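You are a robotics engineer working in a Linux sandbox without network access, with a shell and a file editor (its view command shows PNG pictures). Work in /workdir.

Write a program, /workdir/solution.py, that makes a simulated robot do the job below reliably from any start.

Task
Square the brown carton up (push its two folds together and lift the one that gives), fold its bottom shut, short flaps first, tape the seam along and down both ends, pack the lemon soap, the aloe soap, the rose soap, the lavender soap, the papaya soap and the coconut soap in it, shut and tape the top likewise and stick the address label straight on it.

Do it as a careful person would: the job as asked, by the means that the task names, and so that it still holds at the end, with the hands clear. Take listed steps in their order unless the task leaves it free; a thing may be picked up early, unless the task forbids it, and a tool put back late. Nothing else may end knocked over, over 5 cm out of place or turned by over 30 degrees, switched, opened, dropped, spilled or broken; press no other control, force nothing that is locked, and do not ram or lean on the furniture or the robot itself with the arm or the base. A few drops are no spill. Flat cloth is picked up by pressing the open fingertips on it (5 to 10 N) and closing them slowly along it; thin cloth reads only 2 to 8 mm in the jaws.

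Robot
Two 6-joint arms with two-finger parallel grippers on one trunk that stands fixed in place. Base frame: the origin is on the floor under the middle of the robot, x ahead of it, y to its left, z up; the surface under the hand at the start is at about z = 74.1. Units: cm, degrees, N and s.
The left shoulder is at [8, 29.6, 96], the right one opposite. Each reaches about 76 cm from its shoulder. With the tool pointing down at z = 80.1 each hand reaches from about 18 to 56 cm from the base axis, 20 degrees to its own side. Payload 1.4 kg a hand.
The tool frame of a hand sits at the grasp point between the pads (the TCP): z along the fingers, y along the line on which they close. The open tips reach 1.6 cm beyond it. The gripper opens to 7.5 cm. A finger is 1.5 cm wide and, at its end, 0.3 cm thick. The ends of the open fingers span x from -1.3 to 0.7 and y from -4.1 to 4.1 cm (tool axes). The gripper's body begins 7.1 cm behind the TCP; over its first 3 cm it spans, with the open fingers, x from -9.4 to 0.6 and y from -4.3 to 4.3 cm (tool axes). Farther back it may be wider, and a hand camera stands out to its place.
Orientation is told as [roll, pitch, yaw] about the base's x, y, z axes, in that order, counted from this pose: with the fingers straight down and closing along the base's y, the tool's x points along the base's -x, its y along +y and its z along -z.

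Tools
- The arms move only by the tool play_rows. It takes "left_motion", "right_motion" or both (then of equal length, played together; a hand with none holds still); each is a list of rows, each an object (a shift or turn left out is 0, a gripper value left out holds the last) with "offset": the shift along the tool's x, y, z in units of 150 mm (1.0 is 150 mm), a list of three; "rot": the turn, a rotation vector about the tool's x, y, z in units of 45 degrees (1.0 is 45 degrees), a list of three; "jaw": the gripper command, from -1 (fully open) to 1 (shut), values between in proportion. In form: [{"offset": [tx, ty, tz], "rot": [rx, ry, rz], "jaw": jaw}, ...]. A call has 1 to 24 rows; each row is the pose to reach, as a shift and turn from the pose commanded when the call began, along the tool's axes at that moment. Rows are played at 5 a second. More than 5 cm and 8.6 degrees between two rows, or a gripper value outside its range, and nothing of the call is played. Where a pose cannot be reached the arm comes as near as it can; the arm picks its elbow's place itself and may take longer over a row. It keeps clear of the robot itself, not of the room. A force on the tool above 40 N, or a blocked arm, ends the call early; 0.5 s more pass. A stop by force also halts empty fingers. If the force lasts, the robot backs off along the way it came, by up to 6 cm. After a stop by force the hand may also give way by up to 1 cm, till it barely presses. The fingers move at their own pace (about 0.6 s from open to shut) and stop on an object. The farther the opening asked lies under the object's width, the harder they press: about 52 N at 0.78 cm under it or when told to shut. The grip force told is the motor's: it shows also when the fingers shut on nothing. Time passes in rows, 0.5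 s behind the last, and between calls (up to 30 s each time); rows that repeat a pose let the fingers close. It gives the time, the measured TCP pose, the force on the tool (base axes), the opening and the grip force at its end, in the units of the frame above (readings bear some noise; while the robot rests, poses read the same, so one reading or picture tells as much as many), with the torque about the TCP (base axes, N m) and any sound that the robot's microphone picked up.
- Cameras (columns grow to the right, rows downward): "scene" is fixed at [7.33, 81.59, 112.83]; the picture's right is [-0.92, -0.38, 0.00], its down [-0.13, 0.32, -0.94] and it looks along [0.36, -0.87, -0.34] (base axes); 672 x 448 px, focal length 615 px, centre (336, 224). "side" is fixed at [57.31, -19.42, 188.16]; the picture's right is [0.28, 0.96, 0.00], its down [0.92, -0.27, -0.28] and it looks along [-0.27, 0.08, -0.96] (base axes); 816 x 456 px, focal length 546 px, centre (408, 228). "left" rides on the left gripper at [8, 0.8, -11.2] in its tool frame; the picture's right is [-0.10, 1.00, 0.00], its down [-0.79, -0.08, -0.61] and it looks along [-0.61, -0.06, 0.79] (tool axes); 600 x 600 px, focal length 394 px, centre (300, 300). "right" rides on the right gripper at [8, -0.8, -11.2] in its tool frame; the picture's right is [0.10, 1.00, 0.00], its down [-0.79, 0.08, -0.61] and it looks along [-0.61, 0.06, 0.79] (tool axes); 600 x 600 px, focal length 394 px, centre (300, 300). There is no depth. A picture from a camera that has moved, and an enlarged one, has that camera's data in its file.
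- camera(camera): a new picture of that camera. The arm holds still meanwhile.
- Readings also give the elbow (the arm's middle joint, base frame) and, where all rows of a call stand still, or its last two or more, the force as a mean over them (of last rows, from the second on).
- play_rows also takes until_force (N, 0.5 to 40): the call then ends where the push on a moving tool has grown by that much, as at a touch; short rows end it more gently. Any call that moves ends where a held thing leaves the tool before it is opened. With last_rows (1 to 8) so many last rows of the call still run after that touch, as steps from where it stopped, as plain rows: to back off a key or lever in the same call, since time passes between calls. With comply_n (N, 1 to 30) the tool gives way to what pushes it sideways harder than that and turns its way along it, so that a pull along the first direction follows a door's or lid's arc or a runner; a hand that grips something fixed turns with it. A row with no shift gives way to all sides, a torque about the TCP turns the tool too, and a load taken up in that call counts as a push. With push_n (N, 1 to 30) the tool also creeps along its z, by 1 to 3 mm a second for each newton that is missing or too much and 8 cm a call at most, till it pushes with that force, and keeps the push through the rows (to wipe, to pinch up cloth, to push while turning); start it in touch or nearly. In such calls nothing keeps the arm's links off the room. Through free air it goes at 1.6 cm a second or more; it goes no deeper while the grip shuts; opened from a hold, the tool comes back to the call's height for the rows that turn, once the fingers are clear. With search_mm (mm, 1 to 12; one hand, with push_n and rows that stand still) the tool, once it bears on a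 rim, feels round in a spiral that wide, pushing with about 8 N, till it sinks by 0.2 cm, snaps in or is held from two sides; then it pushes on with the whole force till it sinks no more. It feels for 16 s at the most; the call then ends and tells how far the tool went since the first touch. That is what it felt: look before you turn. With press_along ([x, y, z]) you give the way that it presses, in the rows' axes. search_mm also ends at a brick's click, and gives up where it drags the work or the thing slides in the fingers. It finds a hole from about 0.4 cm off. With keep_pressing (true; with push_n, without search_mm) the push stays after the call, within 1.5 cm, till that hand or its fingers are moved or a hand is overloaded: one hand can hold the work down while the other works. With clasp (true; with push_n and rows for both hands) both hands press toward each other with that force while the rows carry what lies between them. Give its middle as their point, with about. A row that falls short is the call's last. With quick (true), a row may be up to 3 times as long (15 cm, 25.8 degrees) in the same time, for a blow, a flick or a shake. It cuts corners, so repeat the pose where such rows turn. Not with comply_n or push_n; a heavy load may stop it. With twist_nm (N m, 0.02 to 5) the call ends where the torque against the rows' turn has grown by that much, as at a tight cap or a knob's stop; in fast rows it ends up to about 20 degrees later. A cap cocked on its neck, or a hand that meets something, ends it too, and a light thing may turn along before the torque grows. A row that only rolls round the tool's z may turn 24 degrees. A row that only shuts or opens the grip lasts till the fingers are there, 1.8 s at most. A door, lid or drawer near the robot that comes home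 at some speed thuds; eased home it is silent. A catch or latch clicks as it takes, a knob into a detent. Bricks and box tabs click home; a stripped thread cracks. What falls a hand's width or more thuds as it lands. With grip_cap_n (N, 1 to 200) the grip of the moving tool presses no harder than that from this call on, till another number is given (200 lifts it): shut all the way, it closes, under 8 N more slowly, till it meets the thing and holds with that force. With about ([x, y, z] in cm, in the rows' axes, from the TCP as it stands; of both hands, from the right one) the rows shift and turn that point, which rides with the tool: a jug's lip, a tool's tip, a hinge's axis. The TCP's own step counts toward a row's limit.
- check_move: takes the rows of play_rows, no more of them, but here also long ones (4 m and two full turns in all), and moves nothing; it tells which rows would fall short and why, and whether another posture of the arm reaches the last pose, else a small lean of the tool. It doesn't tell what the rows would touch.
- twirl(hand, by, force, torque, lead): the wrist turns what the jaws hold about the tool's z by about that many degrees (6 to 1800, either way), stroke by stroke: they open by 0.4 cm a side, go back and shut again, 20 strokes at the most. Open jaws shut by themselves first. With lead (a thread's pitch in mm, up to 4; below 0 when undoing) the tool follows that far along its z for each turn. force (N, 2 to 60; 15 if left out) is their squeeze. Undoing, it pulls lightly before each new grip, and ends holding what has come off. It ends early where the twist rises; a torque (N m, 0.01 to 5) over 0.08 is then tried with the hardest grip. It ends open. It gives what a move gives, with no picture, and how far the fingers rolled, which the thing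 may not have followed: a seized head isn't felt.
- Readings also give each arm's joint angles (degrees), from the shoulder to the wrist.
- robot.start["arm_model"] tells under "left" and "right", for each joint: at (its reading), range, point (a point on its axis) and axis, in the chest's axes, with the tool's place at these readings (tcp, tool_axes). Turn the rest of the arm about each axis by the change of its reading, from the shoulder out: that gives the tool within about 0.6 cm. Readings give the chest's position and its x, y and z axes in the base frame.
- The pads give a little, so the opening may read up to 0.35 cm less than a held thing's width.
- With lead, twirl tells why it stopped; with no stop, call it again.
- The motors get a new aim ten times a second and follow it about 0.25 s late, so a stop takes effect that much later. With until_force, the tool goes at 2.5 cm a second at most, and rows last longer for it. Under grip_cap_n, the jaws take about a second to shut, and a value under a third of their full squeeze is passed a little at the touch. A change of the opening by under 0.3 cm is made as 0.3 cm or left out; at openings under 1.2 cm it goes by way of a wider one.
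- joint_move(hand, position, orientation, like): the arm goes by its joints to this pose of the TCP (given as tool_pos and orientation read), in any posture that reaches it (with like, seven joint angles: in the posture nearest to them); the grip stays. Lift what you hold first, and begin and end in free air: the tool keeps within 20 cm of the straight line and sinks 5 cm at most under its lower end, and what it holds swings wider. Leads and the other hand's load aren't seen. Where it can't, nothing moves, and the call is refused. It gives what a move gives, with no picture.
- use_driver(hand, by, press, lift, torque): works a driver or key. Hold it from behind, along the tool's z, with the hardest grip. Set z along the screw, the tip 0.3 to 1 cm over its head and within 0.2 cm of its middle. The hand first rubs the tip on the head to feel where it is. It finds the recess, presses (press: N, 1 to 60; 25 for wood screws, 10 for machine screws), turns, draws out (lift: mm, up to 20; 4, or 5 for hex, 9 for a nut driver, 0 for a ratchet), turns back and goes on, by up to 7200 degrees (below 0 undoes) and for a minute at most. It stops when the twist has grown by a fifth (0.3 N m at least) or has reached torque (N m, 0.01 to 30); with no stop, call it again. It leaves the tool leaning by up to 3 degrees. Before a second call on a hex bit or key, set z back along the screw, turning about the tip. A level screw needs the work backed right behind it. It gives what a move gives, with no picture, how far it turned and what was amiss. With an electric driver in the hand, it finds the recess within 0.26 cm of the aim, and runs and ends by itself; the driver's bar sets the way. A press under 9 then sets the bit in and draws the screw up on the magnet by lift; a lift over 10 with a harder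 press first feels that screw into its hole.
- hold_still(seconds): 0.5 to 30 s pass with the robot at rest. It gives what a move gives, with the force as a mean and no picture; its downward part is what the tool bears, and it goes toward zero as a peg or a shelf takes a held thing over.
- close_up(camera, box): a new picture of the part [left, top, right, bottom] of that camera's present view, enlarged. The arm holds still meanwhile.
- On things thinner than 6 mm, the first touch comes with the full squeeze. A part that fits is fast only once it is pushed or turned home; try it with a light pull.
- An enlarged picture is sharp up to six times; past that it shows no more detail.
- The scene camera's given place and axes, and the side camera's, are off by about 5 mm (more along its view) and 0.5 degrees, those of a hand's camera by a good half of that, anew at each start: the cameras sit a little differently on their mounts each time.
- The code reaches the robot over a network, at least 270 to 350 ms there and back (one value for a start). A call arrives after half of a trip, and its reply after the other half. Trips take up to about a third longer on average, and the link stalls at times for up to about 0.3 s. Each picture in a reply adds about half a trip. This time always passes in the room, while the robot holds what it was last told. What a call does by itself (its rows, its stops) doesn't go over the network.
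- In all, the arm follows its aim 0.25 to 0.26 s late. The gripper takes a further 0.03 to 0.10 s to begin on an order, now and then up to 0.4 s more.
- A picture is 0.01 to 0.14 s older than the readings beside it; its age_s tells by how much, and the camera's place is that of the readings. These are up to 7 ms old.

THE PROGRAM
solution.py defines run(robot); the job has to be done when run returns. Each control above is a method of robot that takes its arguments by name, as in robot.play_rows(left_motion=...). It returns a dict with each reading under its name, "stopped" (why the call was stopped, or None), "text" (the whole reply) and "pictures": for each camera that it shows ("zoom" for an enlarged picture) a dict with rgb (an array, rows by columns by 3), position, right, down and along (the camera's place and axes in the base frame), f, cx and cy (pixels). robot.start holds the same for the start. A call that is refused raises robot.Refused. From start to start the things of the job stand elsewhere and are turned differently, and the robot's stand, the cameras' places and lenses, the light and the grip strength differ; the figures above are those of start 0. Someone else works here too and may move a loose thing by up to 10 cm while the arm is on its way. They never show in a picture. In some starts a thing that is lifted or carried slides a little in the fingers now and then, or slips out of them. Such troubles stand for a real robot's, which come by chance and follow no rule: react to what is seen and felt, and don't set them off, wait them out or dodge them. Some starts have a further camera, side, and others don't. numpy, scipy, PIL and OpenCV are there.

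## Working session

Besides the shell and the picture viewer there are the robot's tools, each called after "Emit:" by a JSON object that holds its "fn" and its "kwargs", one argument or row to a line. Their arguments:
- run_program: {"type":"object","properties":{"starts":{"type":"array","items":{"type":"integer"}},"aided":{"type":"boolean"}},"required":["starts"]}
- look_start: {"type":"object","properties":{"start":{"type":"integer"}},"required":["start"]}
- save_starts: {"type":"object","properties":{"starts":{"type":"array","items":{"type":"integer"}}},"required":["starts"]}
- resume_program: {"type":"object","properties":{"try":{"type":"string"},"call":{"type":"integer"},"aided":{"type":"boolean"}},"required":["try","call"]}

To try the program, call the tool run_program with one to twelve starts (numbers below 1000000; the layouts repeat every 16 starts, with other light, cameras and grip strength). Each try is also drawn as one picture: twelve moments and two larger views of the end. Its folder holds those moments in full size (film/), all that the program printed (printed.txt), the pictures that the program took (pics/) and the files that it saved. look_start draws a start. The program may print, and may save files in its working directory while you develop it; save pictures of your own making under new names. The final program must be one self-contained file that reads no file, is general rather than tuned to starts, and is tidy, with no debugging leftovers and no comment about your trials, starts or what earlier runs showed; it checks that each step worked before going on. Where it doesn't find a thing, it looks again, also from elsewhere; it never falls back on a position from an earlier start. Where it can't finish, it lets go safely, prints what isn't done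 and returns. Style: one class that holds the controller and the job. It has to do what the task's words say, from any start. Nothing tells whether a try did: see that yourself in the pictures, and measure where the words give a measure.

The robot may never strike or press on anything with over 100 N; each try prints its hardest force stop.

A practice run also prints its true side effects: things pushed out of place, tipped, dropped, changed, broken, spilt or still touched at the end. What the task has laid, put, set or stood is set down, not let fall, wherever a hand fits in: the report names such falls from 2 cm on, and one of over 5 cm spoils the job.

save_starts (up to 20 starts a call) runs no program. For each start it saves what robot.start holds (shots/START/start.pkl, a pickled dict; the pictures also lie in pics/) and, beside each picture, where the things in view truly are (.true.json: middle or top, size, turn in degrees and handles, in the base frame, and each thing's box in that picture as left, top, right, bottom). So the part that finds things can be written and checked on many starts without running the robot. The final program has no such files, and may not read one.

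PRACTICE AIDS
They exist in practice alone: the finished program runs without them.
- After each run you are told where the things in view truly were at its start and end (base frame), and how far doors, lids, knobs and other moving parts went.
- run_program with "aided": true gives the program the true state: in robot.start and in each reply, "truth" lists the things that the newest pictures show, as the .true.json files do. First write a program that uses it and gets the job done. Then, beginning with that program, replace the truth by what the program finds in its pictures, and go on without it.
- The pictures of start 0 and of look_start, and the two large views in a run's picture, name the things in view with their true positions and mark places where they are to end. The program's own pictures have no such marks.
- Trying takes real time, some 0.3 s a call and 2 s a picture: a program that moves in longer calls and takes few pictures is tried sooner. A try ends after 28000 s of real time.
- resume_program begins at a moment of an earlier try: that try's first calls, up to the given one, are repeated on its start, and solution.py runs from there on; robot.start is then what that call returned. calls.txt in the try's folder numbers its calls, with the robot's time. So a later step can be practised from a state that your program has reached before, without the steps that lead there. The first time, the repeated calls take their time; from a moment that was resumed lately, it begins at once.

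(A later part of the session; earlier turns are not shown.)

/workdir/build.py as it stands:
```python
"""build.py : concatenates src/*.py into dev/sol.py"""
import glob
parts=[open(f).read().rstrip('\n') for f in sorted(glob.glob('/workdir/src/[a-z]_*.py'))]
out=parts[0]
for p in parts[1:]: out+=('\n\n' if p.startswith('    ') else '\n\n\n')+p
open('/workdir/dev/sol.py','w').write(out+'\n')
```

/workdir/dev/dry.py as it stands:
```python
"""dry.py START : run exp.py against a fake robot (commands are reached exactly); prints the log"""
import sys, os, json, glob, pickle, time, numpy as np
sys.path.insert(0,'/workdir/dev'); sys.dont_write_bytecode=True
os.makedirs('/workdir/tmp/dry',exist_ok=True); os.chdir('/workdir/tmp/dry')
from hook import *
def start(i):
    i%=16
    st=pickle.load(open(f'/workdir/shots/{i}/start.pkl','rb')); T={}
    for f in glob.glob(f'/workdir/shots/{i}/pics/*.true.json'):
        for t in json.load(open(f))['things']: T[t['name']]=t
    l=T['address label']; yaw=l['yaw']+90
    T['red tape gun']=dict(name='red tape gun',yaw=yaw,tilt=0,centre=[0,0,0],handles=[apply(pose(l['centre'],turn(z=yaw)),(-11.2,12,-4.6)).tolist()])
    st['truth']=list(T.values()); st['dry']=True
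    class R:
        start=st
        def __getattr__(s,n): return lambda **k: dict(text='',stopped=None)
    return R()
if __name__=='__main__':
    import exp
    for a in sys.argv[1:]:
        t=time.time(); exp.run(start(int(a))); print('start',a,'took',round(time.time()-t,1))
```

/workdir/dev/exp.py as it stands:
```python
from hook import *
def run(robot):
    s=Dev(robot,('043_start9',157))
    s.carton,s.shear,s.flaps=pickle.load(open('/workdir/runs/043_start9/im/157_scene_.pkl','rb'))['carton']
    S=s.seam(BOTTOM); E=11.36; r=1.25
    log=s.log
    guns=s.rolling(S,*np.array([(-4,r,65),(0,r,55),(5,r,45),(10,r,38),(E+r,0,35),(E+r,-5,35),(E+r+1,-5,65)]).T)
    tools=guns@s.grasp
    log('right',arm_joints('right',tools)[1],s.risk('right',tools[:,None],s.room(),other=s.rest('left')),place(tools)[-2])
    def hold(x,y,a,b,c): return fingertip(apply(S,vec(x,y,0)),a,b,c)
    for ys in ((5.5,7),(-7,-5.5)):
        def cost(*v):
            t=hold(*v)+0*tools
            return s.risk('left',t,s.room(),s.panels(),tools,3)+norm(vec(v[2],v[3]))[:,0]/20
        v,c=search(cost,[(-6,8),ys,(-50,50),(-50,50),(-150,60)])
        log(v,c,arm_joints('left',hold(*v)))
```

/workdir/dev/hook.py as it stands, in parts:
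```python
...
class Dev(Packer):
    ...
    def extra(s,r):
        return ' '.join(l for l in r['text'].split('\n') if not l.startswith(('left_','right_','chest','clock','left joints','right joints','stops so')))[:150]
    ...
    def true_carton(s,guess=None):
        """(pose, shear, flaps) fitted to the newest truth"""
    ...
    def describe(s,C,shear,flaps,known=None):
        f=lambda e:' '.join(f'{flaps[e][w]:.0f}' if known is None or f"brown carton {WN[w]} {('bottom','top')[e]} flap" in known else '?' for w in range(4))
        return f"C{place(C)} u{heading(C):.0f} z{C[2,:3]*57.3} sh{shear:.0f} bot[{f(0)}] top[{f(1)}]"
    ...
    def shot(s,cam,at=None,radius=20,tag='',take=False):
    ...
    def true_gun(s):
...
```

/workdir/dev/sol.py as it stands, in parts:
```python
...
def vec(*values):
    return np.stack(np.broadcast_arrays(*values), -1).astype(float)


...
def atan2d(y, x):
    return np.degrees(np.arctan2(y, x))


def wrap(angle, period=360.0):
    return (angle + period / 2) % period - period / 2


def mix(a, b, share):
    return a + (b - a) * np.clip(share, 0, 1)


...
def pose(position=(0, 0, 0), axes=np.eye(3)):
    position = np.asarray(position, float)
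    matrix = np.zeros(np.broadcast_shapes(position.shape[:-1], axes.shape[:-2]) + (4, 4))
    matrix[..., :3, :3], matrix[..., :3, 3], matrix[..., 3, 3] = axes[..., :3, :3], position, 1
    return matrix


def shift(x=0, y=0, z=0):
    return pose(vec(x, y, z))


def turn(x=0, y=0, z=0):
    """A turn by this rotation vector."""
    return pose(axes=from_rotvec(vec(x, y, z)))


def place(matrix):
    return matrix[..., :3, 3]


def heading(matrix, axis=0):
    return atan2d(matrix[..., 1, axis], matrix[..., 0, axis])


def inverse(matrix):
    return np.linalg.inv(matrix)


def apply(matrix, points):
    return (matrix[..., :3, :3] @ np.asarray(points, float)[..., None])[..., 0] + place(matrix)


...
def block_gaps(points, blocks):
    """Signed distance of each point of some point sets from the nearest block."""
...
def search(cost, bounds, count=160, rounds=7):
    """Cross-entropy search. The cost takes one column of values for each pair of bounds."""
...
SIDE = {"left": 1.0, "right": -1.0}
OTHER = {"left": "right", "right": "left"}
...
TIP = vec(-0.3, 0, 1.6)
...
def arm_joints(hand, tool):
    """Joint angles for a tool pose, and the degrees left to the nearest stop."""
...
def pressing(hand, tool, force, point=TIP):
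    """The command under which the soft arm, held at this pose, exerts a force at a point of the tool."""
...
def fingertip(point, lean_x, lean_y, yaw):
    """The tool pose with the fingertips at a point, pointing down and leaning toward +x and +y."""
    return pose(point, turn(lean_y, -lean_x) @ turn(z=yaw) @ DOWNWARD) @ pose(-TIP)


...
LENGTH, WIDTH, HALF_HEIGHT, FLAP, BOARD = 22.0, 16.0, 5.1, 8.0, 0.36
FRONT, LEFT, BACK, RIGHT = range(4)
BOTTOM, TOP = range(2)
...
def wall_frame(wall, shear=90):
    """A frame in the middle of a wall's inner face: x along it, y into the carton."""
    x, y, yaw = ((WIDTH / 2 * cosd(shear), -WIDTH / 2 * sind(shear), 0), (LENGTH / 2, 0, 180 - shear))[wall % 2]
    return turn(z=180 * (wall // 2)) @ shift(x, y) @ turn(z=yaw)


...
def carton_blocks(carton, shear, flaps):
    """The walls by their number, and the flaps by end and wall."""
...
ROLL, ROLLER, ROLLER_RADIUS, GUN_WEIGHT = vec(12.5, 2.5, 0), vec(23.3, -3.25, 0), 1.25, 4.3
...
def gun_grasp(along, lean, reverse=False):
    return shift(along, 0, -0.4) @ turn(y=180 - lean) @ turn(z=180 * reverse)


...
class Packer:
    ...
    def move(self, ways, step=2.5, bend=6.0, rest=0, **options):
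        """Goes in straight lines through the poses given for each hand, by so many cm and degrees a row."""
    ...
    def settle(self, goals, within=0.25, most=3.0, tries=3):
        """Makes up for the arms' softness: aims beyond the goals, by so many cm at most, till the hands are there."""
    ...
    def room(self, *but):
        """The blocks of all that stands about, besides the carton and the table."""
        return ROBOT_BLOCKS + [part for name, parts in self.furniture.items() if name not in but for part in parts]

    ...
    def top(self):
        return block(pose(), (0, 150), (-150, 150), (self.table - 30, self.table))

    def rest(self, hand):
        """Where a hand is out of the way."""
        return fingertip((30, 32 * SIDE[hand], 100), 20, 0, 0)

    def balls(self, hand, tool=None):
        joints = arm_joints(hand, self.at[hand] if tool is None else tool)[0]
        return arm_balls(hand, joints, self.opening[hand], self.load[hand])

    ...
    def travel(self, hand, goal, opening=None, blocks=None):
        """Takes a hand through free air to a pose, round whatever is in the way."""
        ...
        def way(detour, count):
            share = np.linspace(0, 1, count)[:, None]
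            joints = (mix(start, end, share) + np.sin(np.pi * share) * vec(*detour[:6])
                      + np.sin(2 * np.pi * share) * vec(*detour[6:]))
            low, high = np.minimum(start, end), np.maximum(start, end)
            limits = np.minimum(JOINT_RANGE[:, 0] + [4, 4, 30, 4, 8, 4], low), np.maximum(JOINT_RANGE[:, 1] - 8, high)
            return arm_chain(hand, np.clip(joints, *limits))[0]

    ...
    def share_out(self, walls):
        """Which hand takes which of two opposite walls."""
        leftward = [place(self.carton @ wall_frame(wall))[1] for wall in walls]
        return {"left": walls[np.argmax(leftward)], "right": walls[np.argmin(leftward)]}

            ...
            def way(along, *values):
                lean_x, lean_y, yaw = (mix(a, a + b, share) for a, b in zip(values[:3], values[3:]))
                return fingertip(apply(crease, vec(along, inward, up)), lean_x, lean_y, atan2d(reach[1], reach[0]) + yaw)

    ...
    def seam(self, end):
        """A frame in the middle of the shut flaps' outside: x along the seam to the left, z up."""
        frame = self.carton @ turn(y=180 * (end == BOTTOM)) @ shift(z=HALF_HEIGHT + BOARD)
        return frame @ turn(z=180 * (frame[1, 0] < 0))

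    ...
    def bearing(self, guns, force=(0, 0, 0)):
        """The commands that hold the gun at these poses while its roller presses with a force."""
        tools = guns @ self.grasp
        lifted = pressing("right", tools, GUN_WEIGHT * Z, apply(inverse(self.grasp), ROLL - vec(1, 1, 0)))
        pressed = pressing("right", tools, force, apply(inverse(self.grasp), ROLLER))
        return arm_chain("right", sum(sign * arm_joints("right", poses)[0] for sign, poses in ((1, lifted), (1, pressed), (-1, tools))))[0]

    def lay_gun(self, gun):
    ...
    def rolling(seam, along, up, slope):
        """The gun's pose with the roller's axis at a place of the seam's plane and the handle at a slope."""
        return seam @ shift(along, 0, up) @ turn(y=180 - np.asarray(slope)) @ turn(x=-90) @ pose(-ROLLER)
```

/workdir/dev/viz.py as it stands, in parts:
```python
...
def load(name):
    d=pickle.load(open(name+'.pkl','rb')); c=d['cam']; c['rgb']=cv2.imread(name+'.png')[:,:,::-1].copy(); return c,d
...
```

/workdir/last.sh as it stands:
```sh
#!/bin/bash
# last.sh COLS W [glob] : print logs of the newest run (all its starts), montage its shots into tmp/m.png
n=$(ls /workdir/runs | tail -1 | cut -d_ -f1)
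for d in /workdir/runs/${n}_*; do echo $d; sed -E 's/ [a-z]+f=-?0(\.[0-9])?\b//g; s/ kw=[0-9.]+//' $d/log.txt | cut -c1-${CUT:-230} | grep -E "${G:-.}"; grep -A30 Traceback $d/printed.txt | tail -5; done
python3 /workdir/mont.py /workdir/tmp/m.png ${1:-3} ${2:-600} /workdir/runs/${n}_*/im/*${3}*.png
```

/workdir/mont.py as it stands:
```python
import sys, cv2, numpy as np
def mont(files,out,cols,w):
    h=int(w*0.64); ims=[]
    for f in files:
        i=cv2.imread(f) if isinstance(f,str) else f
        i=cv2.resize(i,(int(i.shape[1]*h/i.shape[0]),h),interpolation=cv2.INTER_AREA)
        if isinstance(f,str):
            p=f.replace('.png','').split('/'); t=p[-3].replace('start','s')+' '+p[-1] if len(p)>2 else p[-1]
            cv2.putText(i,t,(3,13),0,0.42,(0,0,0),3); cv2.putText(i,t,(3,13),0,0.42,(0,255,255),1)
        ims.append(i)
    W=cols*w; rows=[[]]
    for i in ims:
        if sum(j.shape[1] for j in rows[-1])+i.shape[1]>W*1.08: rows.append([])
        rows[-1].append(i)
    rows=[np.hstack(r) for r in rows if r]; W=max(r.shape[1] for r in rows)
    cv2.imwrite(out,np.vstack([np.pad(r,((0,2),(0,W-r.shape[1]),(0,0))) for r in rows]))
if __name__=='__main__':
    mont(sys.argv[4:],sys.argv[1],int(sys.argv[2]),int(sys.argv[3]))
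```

```bash
cd /workdir && cat > tmp/k2.py <<'E'
import sys; sys.path.insert(0,'/workdir/dev')
from dry import *
s=Dev(start(9)); s.table=74.3; s.opening['right']=2.2
E=11.36; r=1.25
for lean in (0,10,25):
  s.grasp=gun_grasp(2,lean,True); s.load["right"] = np.c_[apply(inverse(s.grasp), GUN_BALLS[:, :3]), GUN_BALLS[:, 3]]
  for cx in (35,39,44):
    print('lean',lean,'cx',cx,'   az:',*[f'{a:9d}' for a in range(100,151,10)])
    for cy in (-15,-10,-5,0,5,10):
        o=[]
        for az in range(100,151,10):
            m=[];c=[]
            for h in (18.6,10.9):
                S=pose((cx,cy,s.table+h),turn(z=az))
                guns=s.rolling(S,*np.array([(-E-r-1,-6,100),(-E-r,0,95),(-4,r,75),(0,r,65),(5,r,50),(10,r,38),(E+r,0,35),(E+r,-6,35),(E+r+1,-6,65)]).T)
                tools=guns@s.grasp
                m.append(arm_joints('right',tools)[1].min())
                ce,ra,_=s.balls('right',tools); c.append((block_gaps(ce,ROBOT_BLOCKS)-ra).min())
            o.append(f'{min(m):4.0f}/{min(c):4.1f}')
        print(f'{cy:20d}',*o)
E
python3 tmp/k2.py
```

```text
lean 0 cx 35    az:       100       110       120       130       140       150
                 -15    9/ 3.3   18/ 0.9   12/-1.4    5/-4.2   -2/-2.6  -10/-2.2
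                 -10    6/ 3.3   14/ 0.9   19/-1.4   12/-2.8    5/-4.3   -3/-3.9
                  -5    5/ 3.3   13/ 0.9   22/-1.4   19/-3.4   11/-3.4    3/-4.3
                   0   -2/ 3.2   14/ 0.9   23/-1.4   26/-3.1   18/-5.0   10/-4.5
                   5  -60/ 2.8   -7/ 0.9   25/-1.4   28/-2.9   25/-4.4   16/-5.6
                  10 -124/ 2.7  -66/ 0.8   -7/-1.4   29/-2.6   33/-4.1   23/-5.2
lean 0 cx 39    az:       100       110       120       130       140       150
                 -15   16/ 3.5   20/ 3.3   12/ 1.8    5/-0.2   -3/-0.4  -12/-0.8
                 -10   13/ 3.5   22/ 3.3   19/ 1.8   12/-0.1    4/-2.1   -4/-1.0
                  -5   12/ 3.6   21/ 3.3   27/ 1.6   18/-0.2   10/-2.0    2/-2.7
                   0   -9/ 3.6   22/ 3.2   28/ 1.4   26/-0.2   17/-1.7    9/-3.0
                   5  -67/ 2.8  -10/ 2.8   28/ 1.2   31/-0.2   24/-1.7   16/-2.4
                  10 -131/ 2.8  -70/ 2.6   -8/ 1.1   32/-0.2   32/-1.5   23/-2.3
lean 0 cx 44    az:       100       110       120       130       140       150
                 -15   25/ 5.4   21/ 3.5   13/ 3.3    6/ 2.9   -2/ 1.2  -12/ 1.0
                 -10   23/ 5.6   28/ 3.6   20/ 3.3   12/ 2.9    4/ 1.2   -4/ 1.0
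                  -5   22/ 5.7   28/ 3.6   28/ 3.3   19/ 2.9   11/ 1.2    2/ 1.0
                   0  -22/ 4.1   28/ 3.7   30/ 3.3   26/ 2.9   17/ 1.2    9/ 1.0
                   5  -81/ 2.8  -19/ 3.7   31/ 3.3   34/ 2.6   25/ 1.2   16/ 1.0
                  10 -145/ 2.8  -79/ 2.8  -13/ 3.3   36/ 2.3   33/ 1.2   23/ 1.0
lean 10 cx 35    az:       100       110       120       130       140       150
                 -15   11/ 2.6   15/-0.5   19/-1.3   22/-4.5   14/-3.5    8/-2.5
                 -10   10/ 2.6   14/-0.5   19/-1.3   23/-4.0   22/-5.0   14/-3.9
                  -5   -6/ 2.6   14/-0.5   19/-1.2   24/-3.9   29/-4.4   23/-4.3
                   0  -65/ 2.3   -1/-0.5   19/-1.0   25/-3.5   30/-5.5   29/-3.8
                   5 -129/ 1.7  -58/-0.6    4/-1.0   25/-3.2   32/-5.1   34/-6.0
                  10 -200/ 1.1 -121/-1.0  -53/-1.0   11/-2.9   32/-4.5   40/-5.9
lean 10 cx 39    az:       100       110       120       130       140       150
                 -15   15/ 6.2   20/ 3.3   25/ 0.7   23/-0.9   15/-2.5    5/-1.2
                 -10   14/ 6.0   19/ 3.3   24/ 0.7   29/-0.9   23/-3.3   15/-1.3
                  -5   -6/ 5.4   18/ 3.3   24/ 0.7   29/-0.9   30/-2.6   22/-4.6
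                   0  -63/ 4.0   -1/ 3.2   23/ 0.7   30/-0.9   35/-2.6   26/-2.9
                   5 -127/ 3.9  -58/ 2.8    5/ 0.7   30/-0.9   36/-2.4   32/-3.7
                  10 -196/ 3.8 -121/ 2.5  -51/ 0.6   14/-0.9   37/-2.2   39/-3.4
lean 10 cx 44    az:       100       110       120       130       140       150
                 -15   21/ 8.7   26/ 6.2   32/ 5.3   25/ 3.1   18/ 1.9    4/ 1.8
                 -10   19/ 8.3   25/ 6.2   31/ 4.7   31/ 3.0   22/ 1.8   15/ 1.4
                  -5  -14/ 7.2   23/ 5.8   30/ 4.2   36/ 2.6   28/ 1.4   20/ 0.6
                   0  -72/ 3.8   -7/ 5.3   29/ 3.7   36/ 2.3   34/ 1.1   25/ 0.5
                   5 -134/ 3.7  -64/ 3.7    2/ 3.5   35/ 2.0   41/ 1.0   31/ 0.3
                  10 -203/ 3.7 -127/ 3.6  -55/ 3.1   14/ 1.9   42/ 0.9   35/ 0.2
lean 25 cx 35    az:       100       110       120       130       140       150
                 -15  -37/ 2.1   13/ 1.2   14/-0.8   16/-4.4   18/-5.8   19/-4.1
                 -10  -99/ 1.2  -21/ 1.2   14/-0.8   17/-4.1   19/-5.0   22/-5.2
                  -5 -167/-0.0  -79/ 0.8    1/-0.7   17/-3.7   21/-6.1   24/-5.2
                   0 -240/-1.1 -143/-0.2  -52/-0.7   18/-3.3   22/-5.6   26/-5.5
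                   5 -319/-1.9 -212/-1.0 -111/-0.7  -26/-3.1   22/-5.1   28/-5.6
                  10 -404/-2.4 -287/-1.7 -176/-0.6  -82/-2.8   -3/-4.5   29/-6.0
lean 25 cx 39    az:       100       110       120       130       140       150
                 -15  -22/ 5.4   15/ 2.3   18/ 1.2   21/-0.9   24/-3.9   11/-1.8
                 -10  -84/ 4.8   -3/ 2.3   17/ 1.2   21/-0.9   25/-3.4   24/-6.0
                  -5 -152/ 3.3  -61/ 2.2   17/ 1.2   21/-0.8   25/-3.3   30/-3.4
                   0 -226/ 2.2 -124/ 1.1  -37/ 1.2   21/-0.8   26/-3.0   30/-5.0
                   5 -305/ 1.3 -193/ 0.1  -96/ 0.5  -14/-0.7   26/-2.8   23/-4.4
                  10 -390/ 0.6 -268/-0.7 -160/-0.2  -70/-0.7    7/-2.6   10/-4.1
lean 25 cx 44    az:       100       110       120       130       140       150
                 -15  -13/ 8.7   19/ 6.6   23/ 3.8   27/ 2.1   12/ 1.1  -31/ 0.1
                 -10  -74/ 5.3    6/ 6.6   22/ 3.8   27/ 2.1   23/ 0.7  -18/-1.0
                  -5 -140/ 5.2  -50/ 6.0   21/ 3.8   26/ 2.1   28/ 0.6  -13/-0.5
                   0 -213/ 5.0 -112/ 5.1  -28/ 3.7   26/ 2.0   27/ 0.5  -13/-0.8
                   5 -292/ 4.9 -180/ 4.3  -87/ 3.3   -7/ 1.9   20/ 0.4  -20/-0.8
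                  10 -376/ 4.3 -254/ 3.4 -152/ 2.4  -64/ 1.6    8/ 0.3  -33/-0.7
```

```bash
cd /workdir
cat > dev/exp.py <<'E'
from hook import *
def run(robot):
    s=Dev(robot,('043_start9',157))
    s.carton,s.shear,s.flaps=pickle.load(open('/workdir/runs/043_start9/im/157_scene_.pkl','rb'))['carton']
    S=s.seam(BOTTOM); E=11.36; r=1.25
    log=s.log
    def go(*P,step=.7,cal=True,hold=True,cam='scene'):
        P=np.array(P,float); f=vec(P[:,3],0,P[:,4])@S[:3,:3].T
        s.log=lambda *a:0
        s.move({'right':s.bearing(s.rolling(S,*P.T[:3]),f),**({'left':pressing('left',s.hold,-f*vec(1,1,0)*.5-13*Z)} if hold else {})},step=step,bend=4)
        txt=s.extra(s.last); F=s.force['right']@S[:3,:3]
        s.shot(cam,apply(S,(P[-1,0],0,0)),12)
        g=inverse(S)@s.true_gun(); log(s.n,P[-1],'roller',apply(g,ROLLER),'slope',round(atan2d(-g[2,0],-g[0,0])),'axis',g[[0,2],2]*57,'F',F,txt,'' if s.dry else s.describe(*s.true_carton()))
        if cal and not s.dry: s.grasp=inverse(s.true_gun())@s.at['right']
        s.log=log
    s.move({'left':[s.at['left'],shift(z=5)@s.at['left']]})
    s.shot('scene')
    s.hold=fingertip(apply(S,vec(7,-6.5,0)),-17,-28,60)
    s.travel('left',shift(z=4)@s.hold,0)
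    s.move({'left':[s.hold,pressing('left',s.hold,-13*Z)]},step=1)
    go((0,r,55,1,-6))
    go((5,r,45,1,-6),(9.5,r,40,1,-6))
    go((E+r*.7,r*.7,38,0,-1),(E+r,0,38,-2,-1),cam='left')
    go((E+r,-1,38,-6,-1),cam='left')
    go((E+r,-5,38,-6,-1),cam='left')
    go((E+r,-5,48,-6,-1),cam='left')
    go((E+r,-5,58,-6,-1),cam='left')
    go((E+r+1,-5,70,-6,-1),cam='left')
    go((E+r+5,-3,70,0,0),cam='left')
    go((E+r+5,6,70,0,0),cam='side')
E
python3 dev/dry.py 9
```

```text
#158 t0 run |L [29.7 -3.4 98.3] q[56. 4. 107. 29. 94. 6.] 
#160 t0 travel<run |L [34.8 1.2 98. ] q[27. 29. 79. 74. 57. 86.] 
#161 t0 run |L [34.8 3.7 89. ] q[27. 34. 89. 65. 67. 86.] 
163 [ 0.   1.2 55.   1.  -6. ] roller [ 1.9 -0.2  0.1] slope 58 axis [-1.4  0.4] F [ 0.3 -0.6  2.2]  
165 [ 9.5  1.2 40.   1.  -6. ] roller [12.7 -1.2 -0.3] slope 46 axis [-1.8 -1.5] F [ 0.3 -0.6  2.2]  
167 [12.6  0.  38.  -2.  -1. ] roller [9.7 1.1 2.6] slope 33 axis [ 3.2 -0.4] F [ 0.3 -0.6  2.2]  
169 [12.6 -1.  38.  -6.  -1. ] roller [5.4 3.4 4.3] slope 24 axis [7.1 1.4] F [ 0.3 -0.6  2.2]  
171 [12.6 -5.  38.  -6.  -1. ] roller [5.4 3.4 0.3] slope 23 axis [7.1 1.6] F [ 0.3 -0.6  2.2]  
173 [12.6 -5.  48.  -6.  -1. ] roller [ 4.2  3.5 -0.4] slope 32 axis [7.1 2. ] F [ 0.3 -0.6  2.2]  
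175 [12.6 -5.  58.  -6.  -1. ] roller [ 3.4  3.3 -1.5] slope 43 axis [7.1 2.2] F [ 0.3 -0.6  2.2]  
177 [13.6 -5.  70.  -6.  -1. ] roller [ 4.3  2.7 -3. ] slope 56 axis [6.9 1.9] F [ 0.3 -0.6  2.2]  
179 [17.6 -3.  70.   0.   0. ] roller [17.9 -1.6 -0.8] slope 71 axis [ 1.3 -3.7] F [ 0.3 -0.6  2.2]  
181 [17.6  6.  70.   0.   0. ] roller [17.6 -1.3  8.1] slope 71 axis [ 1.3 -3.7] F [ 0.3 -0.6  2.2]  
start 9 took 0.9
```

Emit:
{"fn": "resume_program", "kwargs": {
  "try": "043_start9",
  "call": 157,
  "aided": true
}}

```text
start 9: the program ran to its end; ended at 402 s after 24 calls; force stops 0; side effects: pc gun is still touched; soap carton back bottom is still touched; picture: runs/044_start9/film.png
truly, at the start (base frame, cm): brown carton middle [39.3, -3.3, 74.2], turned -87.0 degrees; lemon soap middle [47.9, 20.5, 76.7], turned 42.0 degrees; brown carton inside top [34.9, -3.5, 82.4], turned -87.0 degrees; aloe soap middle [54.1, 26.2, 76.7], turned 42.0 degrees; rose soap middle [40.7, 28.4, 76.7], turned 42.0 degrees; lavender soap middle [46.9, 34.0, 76.7], turned 42.0 degrees; papaya soap middle [33.5, 36.3, 76.7], turned 42.0 degrees; coconut soap middle [39.7, 41.9, 76.7], turned 42.0 degrees; address label middle [46.0, -53.9, 82.6], turned -87.0 degrees; brown carton left bottom flap middle [30.4, -0.7, 74.9], turned to 0.0 degrees (shut 90.0, open 0.0); brown carton front bottom flap middle [30.2, -3.7, 74.2], turned to 0.0 degrees (shut 90.0, open 0.0); soap board middle [44.2, 30.8, 74.6], turned 42.0 degrees; brown carton left wall middle [39.2, -0.2, 74.9], turned to 2.0 degrees (shut 90.0, open 0.0); brown carton back bottom flap middle [31.1, -19.7, 75.2], turned to 0.0 degrees (shut 90.0, open 0.0); brown carton left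 top flap middle [47.9, 0.2, 74.9], turned to 0.0 degrees (shut 90.0, open 0.0); brown carton back wall middle [40.2, -19.2, 75.2], turned to 178.0 degrees (shut 90.0, open 0.0)
truly, at the end (base frame, cm): brown carton middle [29.0, -14.0, 87.2], turned -47.0 degrees; lemon soap middle [47.9, 20.5, 76.7], turned 42.0 degrees; brown carton inside top [35.0, -8.5, 91.6], turned -47.0 degrees; aloe soap middle [54.1, 26.2, 76.7], turned 42.0 degrees; rose soap middle [40.7, 28.4, 76.7], turned 42.0 degrees; lavender soap middle [46.9, 34.0, 76.7], turned 42.0 degrees; papaya soap middle [33.5, 36.3, 76.7], turned 42.0 degrees; coconut soap middle [39.7, 41.9, 76.7], turned 42.0 degrees; address label middle [46.1, -53.9, 82.6], turned -87.0 degrees; brown carton left bottom flap middle [30.1, -3.1, 91.5], turned to 94.4 degrees (shut 90.0, open 0.0); brown carton back bottom flap middle [37.9, -5.6, 92.3], turned to 89.4 degrees (shut 90.0, open 0.0); red tape gun middle [22.5, 3.9, 114.6], turned -44.0 degrees; brown carton back wall middle [40.9, -2.8, 87.2], turned to 89.5 degrees (shut 90.0, open 0.0); brown carton left wall middle [27.4, -0.2, 87.2], turned to 90.5 degrees (shut 90.0, open 0.0); brown carton front bottom flap middle [32.0, -11.3, 92.2], turned to 90.2 degrees (shut 90.0, open 0.0); brown carton right bottom flap middle [39.7, -13.7, 91.9], turned to 89.9 degrees (shut 90.0, open 0.0)
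truly, parts that move: brown carton left bottom flap turns from 90 (shut) to 0 (open) degrees: 0 at the start, 0 to 94.4 on the way, 94.4 at the end; brown carton front bottom flap turns from 90 (shut) to 0 (open) degrees: 0 at the start, 0 to 90.3 on the way, 90.2 at the end; brown carton left wall turns from 90 (shut) to 0 (open) degrees: 2 at the start, 2 to 90.5 on the way, 90.5 at the end; brown carton back bottom flap turns from 90 (shut) to 0 (open) degrees: 0 at the start, 0 to 89.4 on the way, 89.4 at the end; brown carton left top flap turns from 90 (shut) to 0 (open) degrees: 0 at the start, 0 to 0 on the way, 0 at the end; brown carton back wall turns from 90 (shut) to 0 (open) degrees: 178 at the start, 89.5 to 178 on the way, 89.5 at the end; brown carton right bottom flap turns from 90 (shut) to 0 (open) degrees: 90 at the start, 89.9 to 90 on the way, 89.9 at the end
```

```bash
cd /workdir && CUT=260 ./last.sh 4 420
```

```text
/workdir/runs/044_start9
#158 t360 run<run |L [29.4 -3.3 96.7] e[0. 0. 0.] F[0 0 0] w7.5 left hand out of reach, approached as far as the arm can: row 7 (row 7: the arm would meet the other arm; short by 0.8 cm and 0.0 degrees)
#159 shot scene : C[34.5 -8.8 87. ] u133 z[  0.4  -0.  -57.3] sh90 bot[90 94 89 90] top[? ? ? ?] G[36.5, -11.6, 108.7] y-46.0 t90
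#160 t366 travel<run |L [35. 1. 99.] e[0.2 -0.2 1. ] F[0 0 0] w0.0 
#161 t369 run<run |L [34.8 1.5 94.2] e[0. -2.1 5.1] F[-1 1 12] w0.0 
163 [ 0.   1.2 55.   1.  -6. ] roller [0.8 0.3 1.3] slope 56 axis [-0.8 -1. ] F [-0.8 -0.6 -1.1] heard: rip C[34.5 -8.7 87. ] u133 z[  0.3   0.1 -57.3] sh90 bot[90 94 89 90] top[0 -0 0 -0]
165 [ 9.5  1.2 40.   1.  -6. ] roller [10.8 -0.6  1.1] slope 42 axis [-2.2 -2. ] F [-2.6  0.9 -1.3] heard: rip, rip, rip C[34.6 -8.7 87. ] u133 z[  0.2  -0.  -57.3] sh90 bot[90 94 89 90] top[0 -0 0 -0]
167 [12.6  0.  38.  -2.  -1. ] roller [12.4 -1.   0.4] slope 44 axis [-2.4 -2.9] F [-0.9 -0.1 -3. ] right hand out of reach, approached as far as the arm can: row 2 (row 2: the arm would meet the robot's body; short by 0.7 cm and 4.0 degrees) C[34.6 -8.7 87.1]
169 [12.6 -1.  38.  -6.  -1. ] roller [12.4 -1.   0.4] slope 44 axis [-2.4 -2.9] F [ 0.3  0.8 -2. ] right hand out of reach, approached as far as the arm can: row 2 (row 2: the arm would meet the robot's body; short by 0.6 cm and 5.0 degrees) C[34.6 -8.7 87. ]
171 [12.6 -5.  38.  -6.  -1. ] roller [12.4 -1.   0.4] slope 44 axis [-2.4 -2.9] F [-0.2 -0.1 -2.8] right hand out of reach, approached as far as the arm can: row 1 (row 1: the arm would meet the robot's body; short by 0.6 cm and 3.0 degrees) C[34.6 -8.7 87. ]
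173 [12.6 -5.  48.  -6.  -1. ] roller [12.9 -0.5 -3.2] slope 48 axis [ 0.2 -2. ] F [ 6.2 -0.5 -3.3] heard: rip C[34.9 -8.4 87. ] u133 z[  0.3   0.1 -57.3] sh90 bot[90 94 89 90] top[0 -0 0 -0]
175 [12.6 -5.  58.  -6.  -1. ] roller [13.2 -0.7 -3.3] slope 58 axis [ 0.6 -1.9] F [ 8.3  0.2 -2.9] heard: snap C[35.  -8.4 87. ] u133 z[  0.2  -0.  -57.3] sh90 bot[90 94 89 90] top[0 -0 0 -0]
177 [13.6 -5.  70.  -6.  -1. ] roller [13.8 -0.7 -3.3] slope 70 axis [ 0.3 -1.9] F [ 8.1 -0.6 -2.8]  C[35.  -8.4 87. ] u133 z[  0.2  -0.  -57.3] sh90 bot[90 94 89 90] top[0 -0 0 -0]
179 [17.6 -3.  70.   0.   0. ] roller [16.7  0.  -2.2] slope 69 axis [-0.6  0.1] F [-1.2  0.2 -4.5]  C[34.9 -8.4 87. ] u133 z[  0.2   0.1 -57.3] sh90 bot[90 94 89 90] top[0 -0 0 -0]
181 [17.6  6.  70.   0.   0. ] roller [17.7 -0.4  7.1] slope 71 axis [ 2.  -1.9] F [-0.3 -0.1 -4.1]  C[34.9 -8.4 87. ] u133 z[  0.2   0.1 -57.3] sh90 bot[90 94 89 90] top[0 -0 0 -0]
```

View /workdir/tmp/m.png

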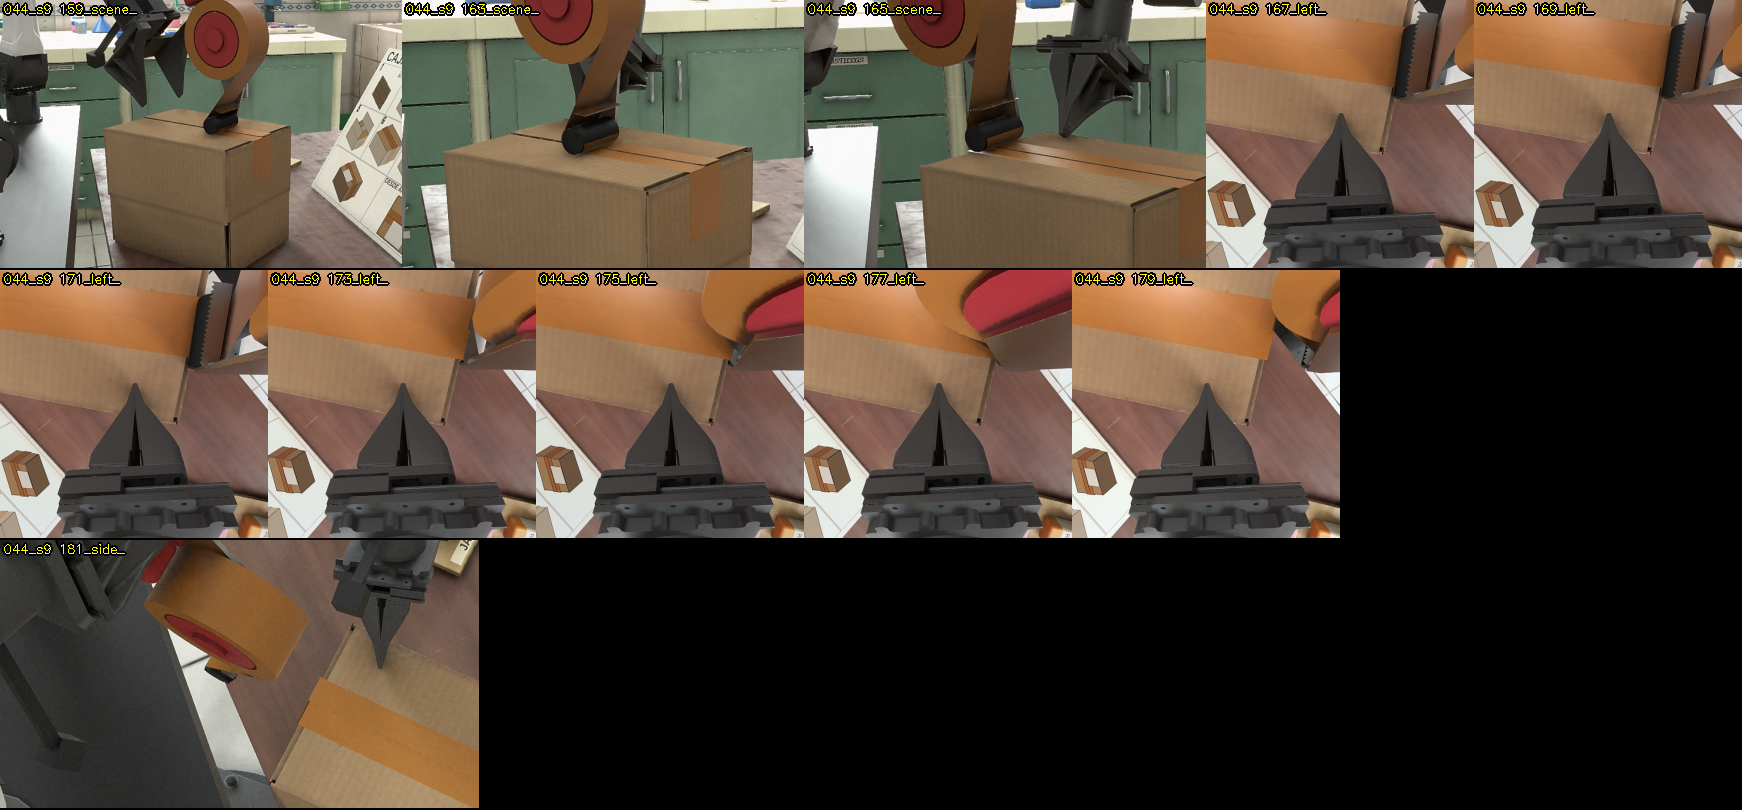

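```bash
cd /workdir
cat runs/039_start9/exp_copy.py; cat dev/steps.py; cat runs/036_start9/exp_copy.py
```

```text
from hook import *
def run(robot):
    s=Dev(robot,('038_start9',97)); s.furnish(9)
    s.crease_long_flaps(BOTTOM)
    s.turn_gun(s.gun@shift(1.1,-7.1)@turn(z=60)); s.shot('scene',place(s.gun),25); 
    if not s.dry: s.log(place(s.gun),heading(s.gun)); s.gun=s.true_gun(); s.log(place(s.gun),heading(s.gun))
    s.hold=s.hold_flaps(BOTTOM); s.shot('scene',take=True)
    s.take_gun(gun_grasp(4,10,True))
    s.move({'right':s.bearing(shift(z=12)@s.gun)},step=1.5); s.shot('scene',place(s.gun)+12*Z,25)
from base import *
TIP=vec(-0.3,0,1.6)
def front(s):
    c=s.truth['brown carton']
    return pose((c['centre'][0],c['centre'][1],s.mem['zt']),rot(Z,c['yaw']+90))
def square(s,hold=7,shift=9):
    s.mem['zt']=s.truth['brown carton']['foot_top_z'][0]
    F=front(s)
    def tip(h,p,roll,f=(0,0,0)):
        A=rot(X,roll)@rot(Y,-10)@DOWNWARD
        return pressing(h,F@pose(vec(*p)-A@TIP,A),F[:3,:3]@vec(*f),TIP)
    mid=apply(F,(0,-8,6))
    s.move(left=[tip('left',(0,12.8,12),-20),tip('left',(0,12.8,2.5),-28)],right=[tip('right',(0,-28.6,12),-8),tip('right',(0,-28.6,2.5),-8)],jaw={'left':0,'right':0})
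    s.move(left=tip('left',(0,12.8,-.3),-28,(0,0,-4)),right=tip('right',(0,-28.6,-.3),-8,(0,0,-3)),step=.5)
    s.move(left=[tip('left',(0,11.3,0),-28,(0,-f,-6)) for f in (4,24)],right=[tip('right',(0,-27.5,0),-8,(0,f,-2)) for f in (4,24)],step=.8,turn=3)
    s.move(right=[tip('right',(0,-27.3,3),r,(0,24,0)) for r in (-12,10,-8)],step=.8,turn=2.5)
    def at(t):
        I=lambda a,b: np.interp(t,a,b)
        sh=I([50,95],[0,shift]); f=I([15,35,50,90,115],[24,9,5,3.5,5])
        r=I([45,90],[16,13.5])
        return (tip('left',(0,I([20,60,115],[11.3,11.4,12.2])-sh,I([35,50],[0,1.2])),I([70,112],[-28,-52]),(0,-f,I([20,45],[-6,0]))),
                tip('right',(0,-11.5-sh-r*cosd(t),r*sind(t)+I([60,120],[-.7,.6])),I([25,90],[-8,22]),(0,f,I([20,90,115],[0,0,-3]))))
    def arc(a,b,**k):
        l,r=zip(*[at(t) for t in np.linspace(a,b,int((b-a)/5)+2)]); s.move(left=l,right=r,**k)
    s.shot('scene',mid,18,'pop')
    arc(12,115,step=1.5); s.shot('scene',mid,18,'115')
    def over(t,f,down):
        return tip('right',(0,-11-shift-13.5*cosd(t)-.5*sind(t),0.4+13.5*sind(t)-.5*cosd(t)),22,(0,f,-down))
    s.move(right=over(117,3,7),step=1)
    s.move(left=[tip('left',(0,17-shift,3.5),-52),tip('left',(0,28-shift,13),-30)],step=3)
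    s.move(right=[over(125,2.5,9),over(137,2,10)],step=1)
    s.wait(hold); s.shot('scene',mid,18,'held')
    s.move(right=[over(130,2,6),over(115,1,2),over(100,0,0),over(80,0,0)],step=1.5)
    s.shot('scene',mid,18,'free')
def tool_at(p,z,y):
    z=unit(z); y=unit(y-(y@z)*z)
    return pose(p,np.c_[np.cross(y,z),y,z])
def stand(s,B0,goal,az,slant=18,a=38):
    zt=s.mem['zt']
    G=tool_at((3,8.2,-10.8),vec(-sind(a),0,cosd(a)),Y)
    def held(B,bend): return B@turn_about((0,8,-5),X,bend)@G
    g=held(B0,slant)
    s.swing(left=shifted(g@pose((0,0,-6)),(0,0,6)),right=pose((30,-32,zt+22),tool_axes(0,10)),jaw={'left':7.5})
    s.move(left=[shifted(g@pose((0,0,-6)),(0,0,-1.7)),shifted(g,(0,0,-1.7))],step=1.5)
    s.shot('scene',B0[:3,3],22,'at')
    s.move(left=g,step=.6,rest=3,jaw={'left':0})
    s.shot('scene',B0[:3,3],22,'grip')
    B1=pose((*goal,zt+13.1),rot(Z,az)@rot(Y,180))
    y0=atan2d(B0[1,0],B0[0,0]); y1=y0+wrap(az+180-y0)
    def at(t,k,clear):
        A=rot(Z,y0+k*(y1-y0)-90)@rot(Y,t)@np.c_[Y,Z,X]
        return pose((*(B0[:2,3]+min(1,t/50)*(B1[:2,3]-B0[:2,3])),zt+8.3*cosd(t)+13.1*sind(t)+clear),A)
    s.move(left=[held(at(t,(t/78)**2,min(1.5,t/10)),np.interp(t,[0,78],[slant,12])) for t in np.linspace(6,78,13)])
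    s.shot('scene',B1[:3,3],22,'hang')
    s.move(left=[held(at(t,1,0),90-t) for t in (78,84,90)],step=.7,rest=1)
    s.shot('scene',B1[:3,3],22,'down')
    s.grip(left=4)
    s.move(left=shifted(s.cmd['left']@pose((0,0,-4)),(0,0,4)))
    s.shot('scene',B1[:3,3],22,'free')
def finger(h,S,p,lx,ly,yaw,f=None):
    """tip at p in frame S, fingers leaning lx toward +x and ly toward +y, hand yawed"""
    A=from_rotvec((ly,-lx,0))@rot(Z,yaw)@DOWNWARD
    T=S@pose(vec(*p)-A@TIP,A)
    return T if f is None else pressing(h,T,S[:3,:3]@vec(*f),TIP)
from hook import *
def run(robot):
    s=Dev(robot,('031_start9',27))
    s.fresh=pickle.load(open('/workdir/runs/031_start9/st/27.pkl','rb'))['fresh']
    s.carton,s.shear,s.flaps=s.true_carton(); s.log(s.describe(s.carton,s.shear,s.flaps))
    held=inverse(s.carton@flap_frame(BACK,BOTTOM,0,s.shear))@s.at['left']
    L=lambda sh:s.carton@flap_frame(BACK,BOTTOM,0,sh)@held
    s.carton=pose((36,-5,s.table+13.1),turn(z=-27)@s.carton)
    s.move({'left':[shift(z=3)@s.aim['left'],shift(z=3)@L(s.shear),L(s.shear)]}); s.settle({'left':L(s.shear)},tries=1); s.shot('scene',take=True)
    held=inverse(s.carton@flap_frame(BACK,BOTTOM,0,s.shear))@s.at['left']
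    park=fingertip((30,30,s.table+26),20,0,0)
    sh=np.array([s.shear,110,135,90,90,90]); an=np.array([0,0,0,0,30,55]); o=L(sh); o[4:]=park
    s.opening['right']=0
    g=s.plan_pinch('right',BOTTOM,RIGHT,s.carton,sh,an,o)
    R=lambda sh,a,w=RIGHT:s.carton@flap_frame(w,BOTTOM,a,sh)@g
    s.take_flap('right',BOTTOM,RIGHT,g); s.shot('scene',tag='pinched')
    sh=np.linspace(s.shear,140,12); s.move({'left':L(sh),'right':R(sh,0)}); s.shot('side',tag='135'); s.wait(5)
    sh=np.linspace(140,90,12); s.move({'left':L(sh),'right':R(sh,0)}); s.shear=90
    s.leave_flap('left'); s.travel('left',park); s.shot('scene',tag='90')
    s.move({'right':R(90,np.linspace(0,55,11))}); s.shot('scene',tag='55'); s.wait(3)
    s.move({'right':R(90,np.linspace(55,32,5))}); s.leave_flap('right'); s.flaps[0,RIGHT]=32; s.shot('side',tag='free',take=True)
    s.opening['right']=0
    g=s.plan_pinch('right',BOTTOM,LEFT,s.carton,90,np.array([0,30,55]))
    s.take_flap('right',BOTTOM,LEFT,g)
    s.move({'right':R(s.shear,np.linspace(0,55,11),LEFT)}); s.shot('scene',tag='55'); s.wait(3)
    s.move({'right':R(s.shear,np.linspace(55,32,5),LEFT)}); s.leave_flap('right'); s.flaps[0,LEFT]=32; s.shot('side',tag='free',take=True)
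    s.crease_short_flap('right',BOTTOM,LEFT)
    if s.dry: s.flaps[0,1]=85
    s.crease_short_flap('right',BOTTOM,RIGHT,hold=20)
```

```bash
cd /workdir && cat > src/j_turn.py <<'E'
    # Turning the taped carton over

    def plan_clasp(self, cartons):
        """Each hand's pose on its end wall, in the carton's frame, for carrying it through these poses."""
        panels = list(carton_blocks(cartons, 90, self.flaps).values())
        grasps = {}
        for hand, wall in self.share_out((LEFT, RIGHT)).items():
            def grasp(phase, lean, flip):
                return (wall_frame(wall) @ shift(0, -BOARD - 0.2, 1) @ turn(y=phase) @ turn(x=lean - 90)
                        @ turn(z=180 * (flip > 0)) @ pose(-TIP))

            def cost(*values):
                return self.risk(hand, cartons @ grasp(*values), self.room() + [self.top()], panels,
                                 self.rest(OTHER[hand])) + np.abs(values[1][:, 0] - 45) / 30

            values, risk = search(cost, [(-180, 180), (15, 65), (-1, 1)])
            self.log('clasp', hand, values, round(risk, 1))
            grasps[hand] = grasp(*values)
        return grasps

    def on_table(self, centre, axes):
        """The pose in which the carton, turned so, touches the table with its bulk over a point."""
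        corners = vec(*np.meshgrid((-1, 1), (-1, 1), (-1, 1))).reshape(8, 3)
        points = np.concatenate([apply(middle, corners * half) for middle, half in
                                 carton_blocks(pose(axes=axes), self.shear, self.flaps).values()])
        low, high = points.min(0), points.max(0)
        return pose((*(centre[:2] - (low + high)[:2] / 2), self.table - low[2]), axes)

    def roll_over(self, angle, centre, yaw, force=7):
        """Both hands clasp the carton by its ends, roll it about its length and set it down."""
        first = apply(self.carton, FLAP / 2 * Z)
        swivel = wrap(yaw - heading(self.carton), 180)
        cartons = np.array([self.on_table(mix(first, vec(*centre, 0), share),
                                          turn(z=swivel * share) @ self.carton @ turn(x=angle * share))
                            for share in np.linspace(0, 1, 10)])
        cartons = np.array([cartons[0], *(shift(z=2.5) @ cartons), cartons[-1]])
        self.opening.update(left=0, right=0)
        grasps = self.plan_clasp(cartons)
        inward = {hand: (cartons @ wall_frame(wall))[:, :3, 1] for hand, wall in self.share_out((LEFT, RIGHT)).items()}

        def beside(index, gap):
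            return {hand: pose(-gap * inward[hand][index]) @ cartons[index] @ grasps[hand] for hand in SIDE}

        for hand, tool in beside(0, 3).items():
            self.travel(hand, tool)
        self.move(beside(0, 1.2))
        self.settle(beside(0, 1.2))
        self.shot('scene', tag='beside')
        aims = {hand: pressing(hand, cartons @ grasps[hand], force * inward[hand]) for hand in SIDE}
        self.move({hand: way[0] for hand, way in aims.items()}, step=0.7)
        self.shot('scene', tag='clasp')
        self.move({hand: way[1:6] for hand, way in aims.items()}, step=1.5, bend=4)
        self.shot('scene', tag='half')
        self.move({hand: way[6:-1] for hand, way in aims.items()}, step=1.5, bend=4)
        self.shot('scene', tag='over')
        self.move({hand: shift(z=-0.7) @ way[-1] for hand, way in aims.items()}, step=0.7)
        self.move(beside(-1, 3), step=1)
        self.carton = cartons[-1]
        self.shot('scene', tag='free', take=True)
E
cat > dev/exp.py <<'E'
from hook import *
def run(robot):
    s=Dev(robot,('044_start9',181))
    s.carton,s.shear,s.flaps=pickle.load(open('/workdir/runs/044_start9/im/181_side_.pkl','rb'))['carton']
    s.move({'left':[s.at['left'],shift(y=3,z=4)@s.at['left']]})
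    s.travel('left',s.rest('left'))
    s.travel('right',s.bearing(shift(z=10)@s.gun))
    s.grasp=gun_grasp(4,10,True)
    s.lay_gun(s.gun)
    s.shot('scene',place(s.gun),25)
    s.roll_over(90,(36,-5),100)
    s.roll_over(90,(36,-2),90)
E
python3 dev/dry.py 9
```

```text
#182 t0 run |L [35.2 5.1 97.3] q[22. 27. 83. 76. 59. 81.] 
#183 t0 travel<run |L [29.2 32. 101.4] q[-5. -17. 111. 66. 88. -5.] 
#185 t0 travel<run |R [37.5 -45.9 89.5] q[-44. 28. 97. 63. 66. 73.] 
#186 t0 lay_gun<run |R [37.8 -45.2 81.2] q[-39. 31. 109. 42. 77. 78.] 
#187 t0 lay_gun<run |R [37.1 -45.8 77.6] q[-39. 35. 111. 36. 80. 78.] 
#188 t0 grip<lay_gun |R [37.1 -45.8 77.6] q[-39. 35. 111. 36. 80. 78.] 
#189 t0 lay_gun<run |R [37.1 -45.8 85.6] q[-39. 25. 105. 52. 80. 78.] 
clasp left [36.3 52.5  0.2] 27.8
clasp right [-69.3  56.   -0.1] 17.0
#191 t0 travel<roll_over |L [23.7 2.4 87.1] q[72. -2. 144. 9. 133. 90.] 
#193 t0 travel<roll_over |R [44.4 -20.7 86.3] q[-8. 32. 112. 26. 17. -66.] 
#194 t0 roll_over<run |L [24.9 1. 87.1] q[70. 1. 141. 7. 132. 88.] |R [43.2 -19.3 86.3] q[-6. 28. 118. 17. 18. -60.] 
#196 t0 roll_over<run |L [27.3 -3. 90.2] q[69. 3. 137. -1. 132. 88.] |R [39.6 -16.6 86.5] q[-3. 27. 123. 16. 14. -55.] 
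#198 t0 roll_over<run |L [32.9 2.9 95. ] q[30. -1. 128. 13. 67. 66.] |R [39.7 -15.1 93. ] q[6. 23. 97. 53. 41. -27.] 
#200 t0 roll_over<run |L [38. 6.2 86.9] q[14. 64. 66. 84. 31. 25.] |R [40.7 -14.1 87.3] q[9. 57. 60. 86. 51. -2.] 
#202 t0 roll_over<run |L [38. 6.2 83.7] q[14. 68. 66. 80. 31. 25.] |R [40.7 -14.1 84.1] q[9. 60. 63. 80. 51. -2.] 
#203 t0 roll_over<run |L [36.9 10.9 83.5] q[9. 66. 70. 85. 38. 19.] |R [41.6 -19.7 83.7] q[3. 61. 60. 84. 58. -7.] 
clasp left [152.5  49.6   1. ] 0.2
clasp right [-157.5   46.4   -1. ] 0.1
#205 t0 travel<roll_over |L [34.6 10.6 82.8] q[31. 23. 168. -80. 87. 17.] 
#206 t0 travel<roll_over |R [40.1 -20.2 82.5] q[-7. 28. 151. -57. 31. -12.] 
#207 t0 roll_over<run |L [34.9 8.8 82.8] q[34. 23. 165. -78. 90. 18.] |R [39.8 -18.4 82.5] q[-3. 28. 153. -62. 35. -8.] 
#209 t0 roll_over<run |L [34.9 4.8 85.1] q[38. 23. 162. -80. 88. 21.] |R [37.5 -15.2 82.8] q[1. 29. 154. -64. 31. -5.] 
#211 t0 roll_over<run |L [36.3 6.8 89.8] q[22. 7. 132. -1. 59. 28.] |R [37.4 -14.1 88.7] q[6. 14. 126. 15. 40. -1.] 
#213 t0 roll_over<run |L [36.5 8.6 85.4] q[14. 48. 87. 60. 40. 17.] |R [36.3 -12.8 85.3] q[7. 44. 94. 58. 39. 9.] 
#215 t0 roll_over<run |L [36.5 8.6 82.3] q[14. 51. 88. 55. 40. 17.] |R [36.3 -12.8 82.1] q[7. 48. 95. 53. 39. 9.] 
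#216 t0 roll_over<run |L [36.3 13.6 81.9] q[8. 51. 88. 61. 47. 10.] |R [36.2 -17.7 81.7] q[1. 48. 94. 59. 46. 1.] 
start 9 took 5.5
```

```bash
cd /workdir && sed -i 's/    s.roll_over(90,(36,-5),100)/    s.roll_over(0,(36,-8),108)\n    s.roll_over(90,(36,-4),95)/' dev/exp.py && python3 dev/dry.py 9 | grep -E "clasp|margin|took|Error"
```

```text
clasp left [-29.4  45.    0.4] 0.0
clasp right [-44.8  45.   -0.9] 0.0
clasp left [65.5 45.   0.4] 0.1
clasp right [-69.5  45.   -0.3] 0.0
clasp left [152.9  48.5   1. ] 0.1
clasp right [-157.3   46.4   -0.9] 0.1
start 9 took 7.3
```

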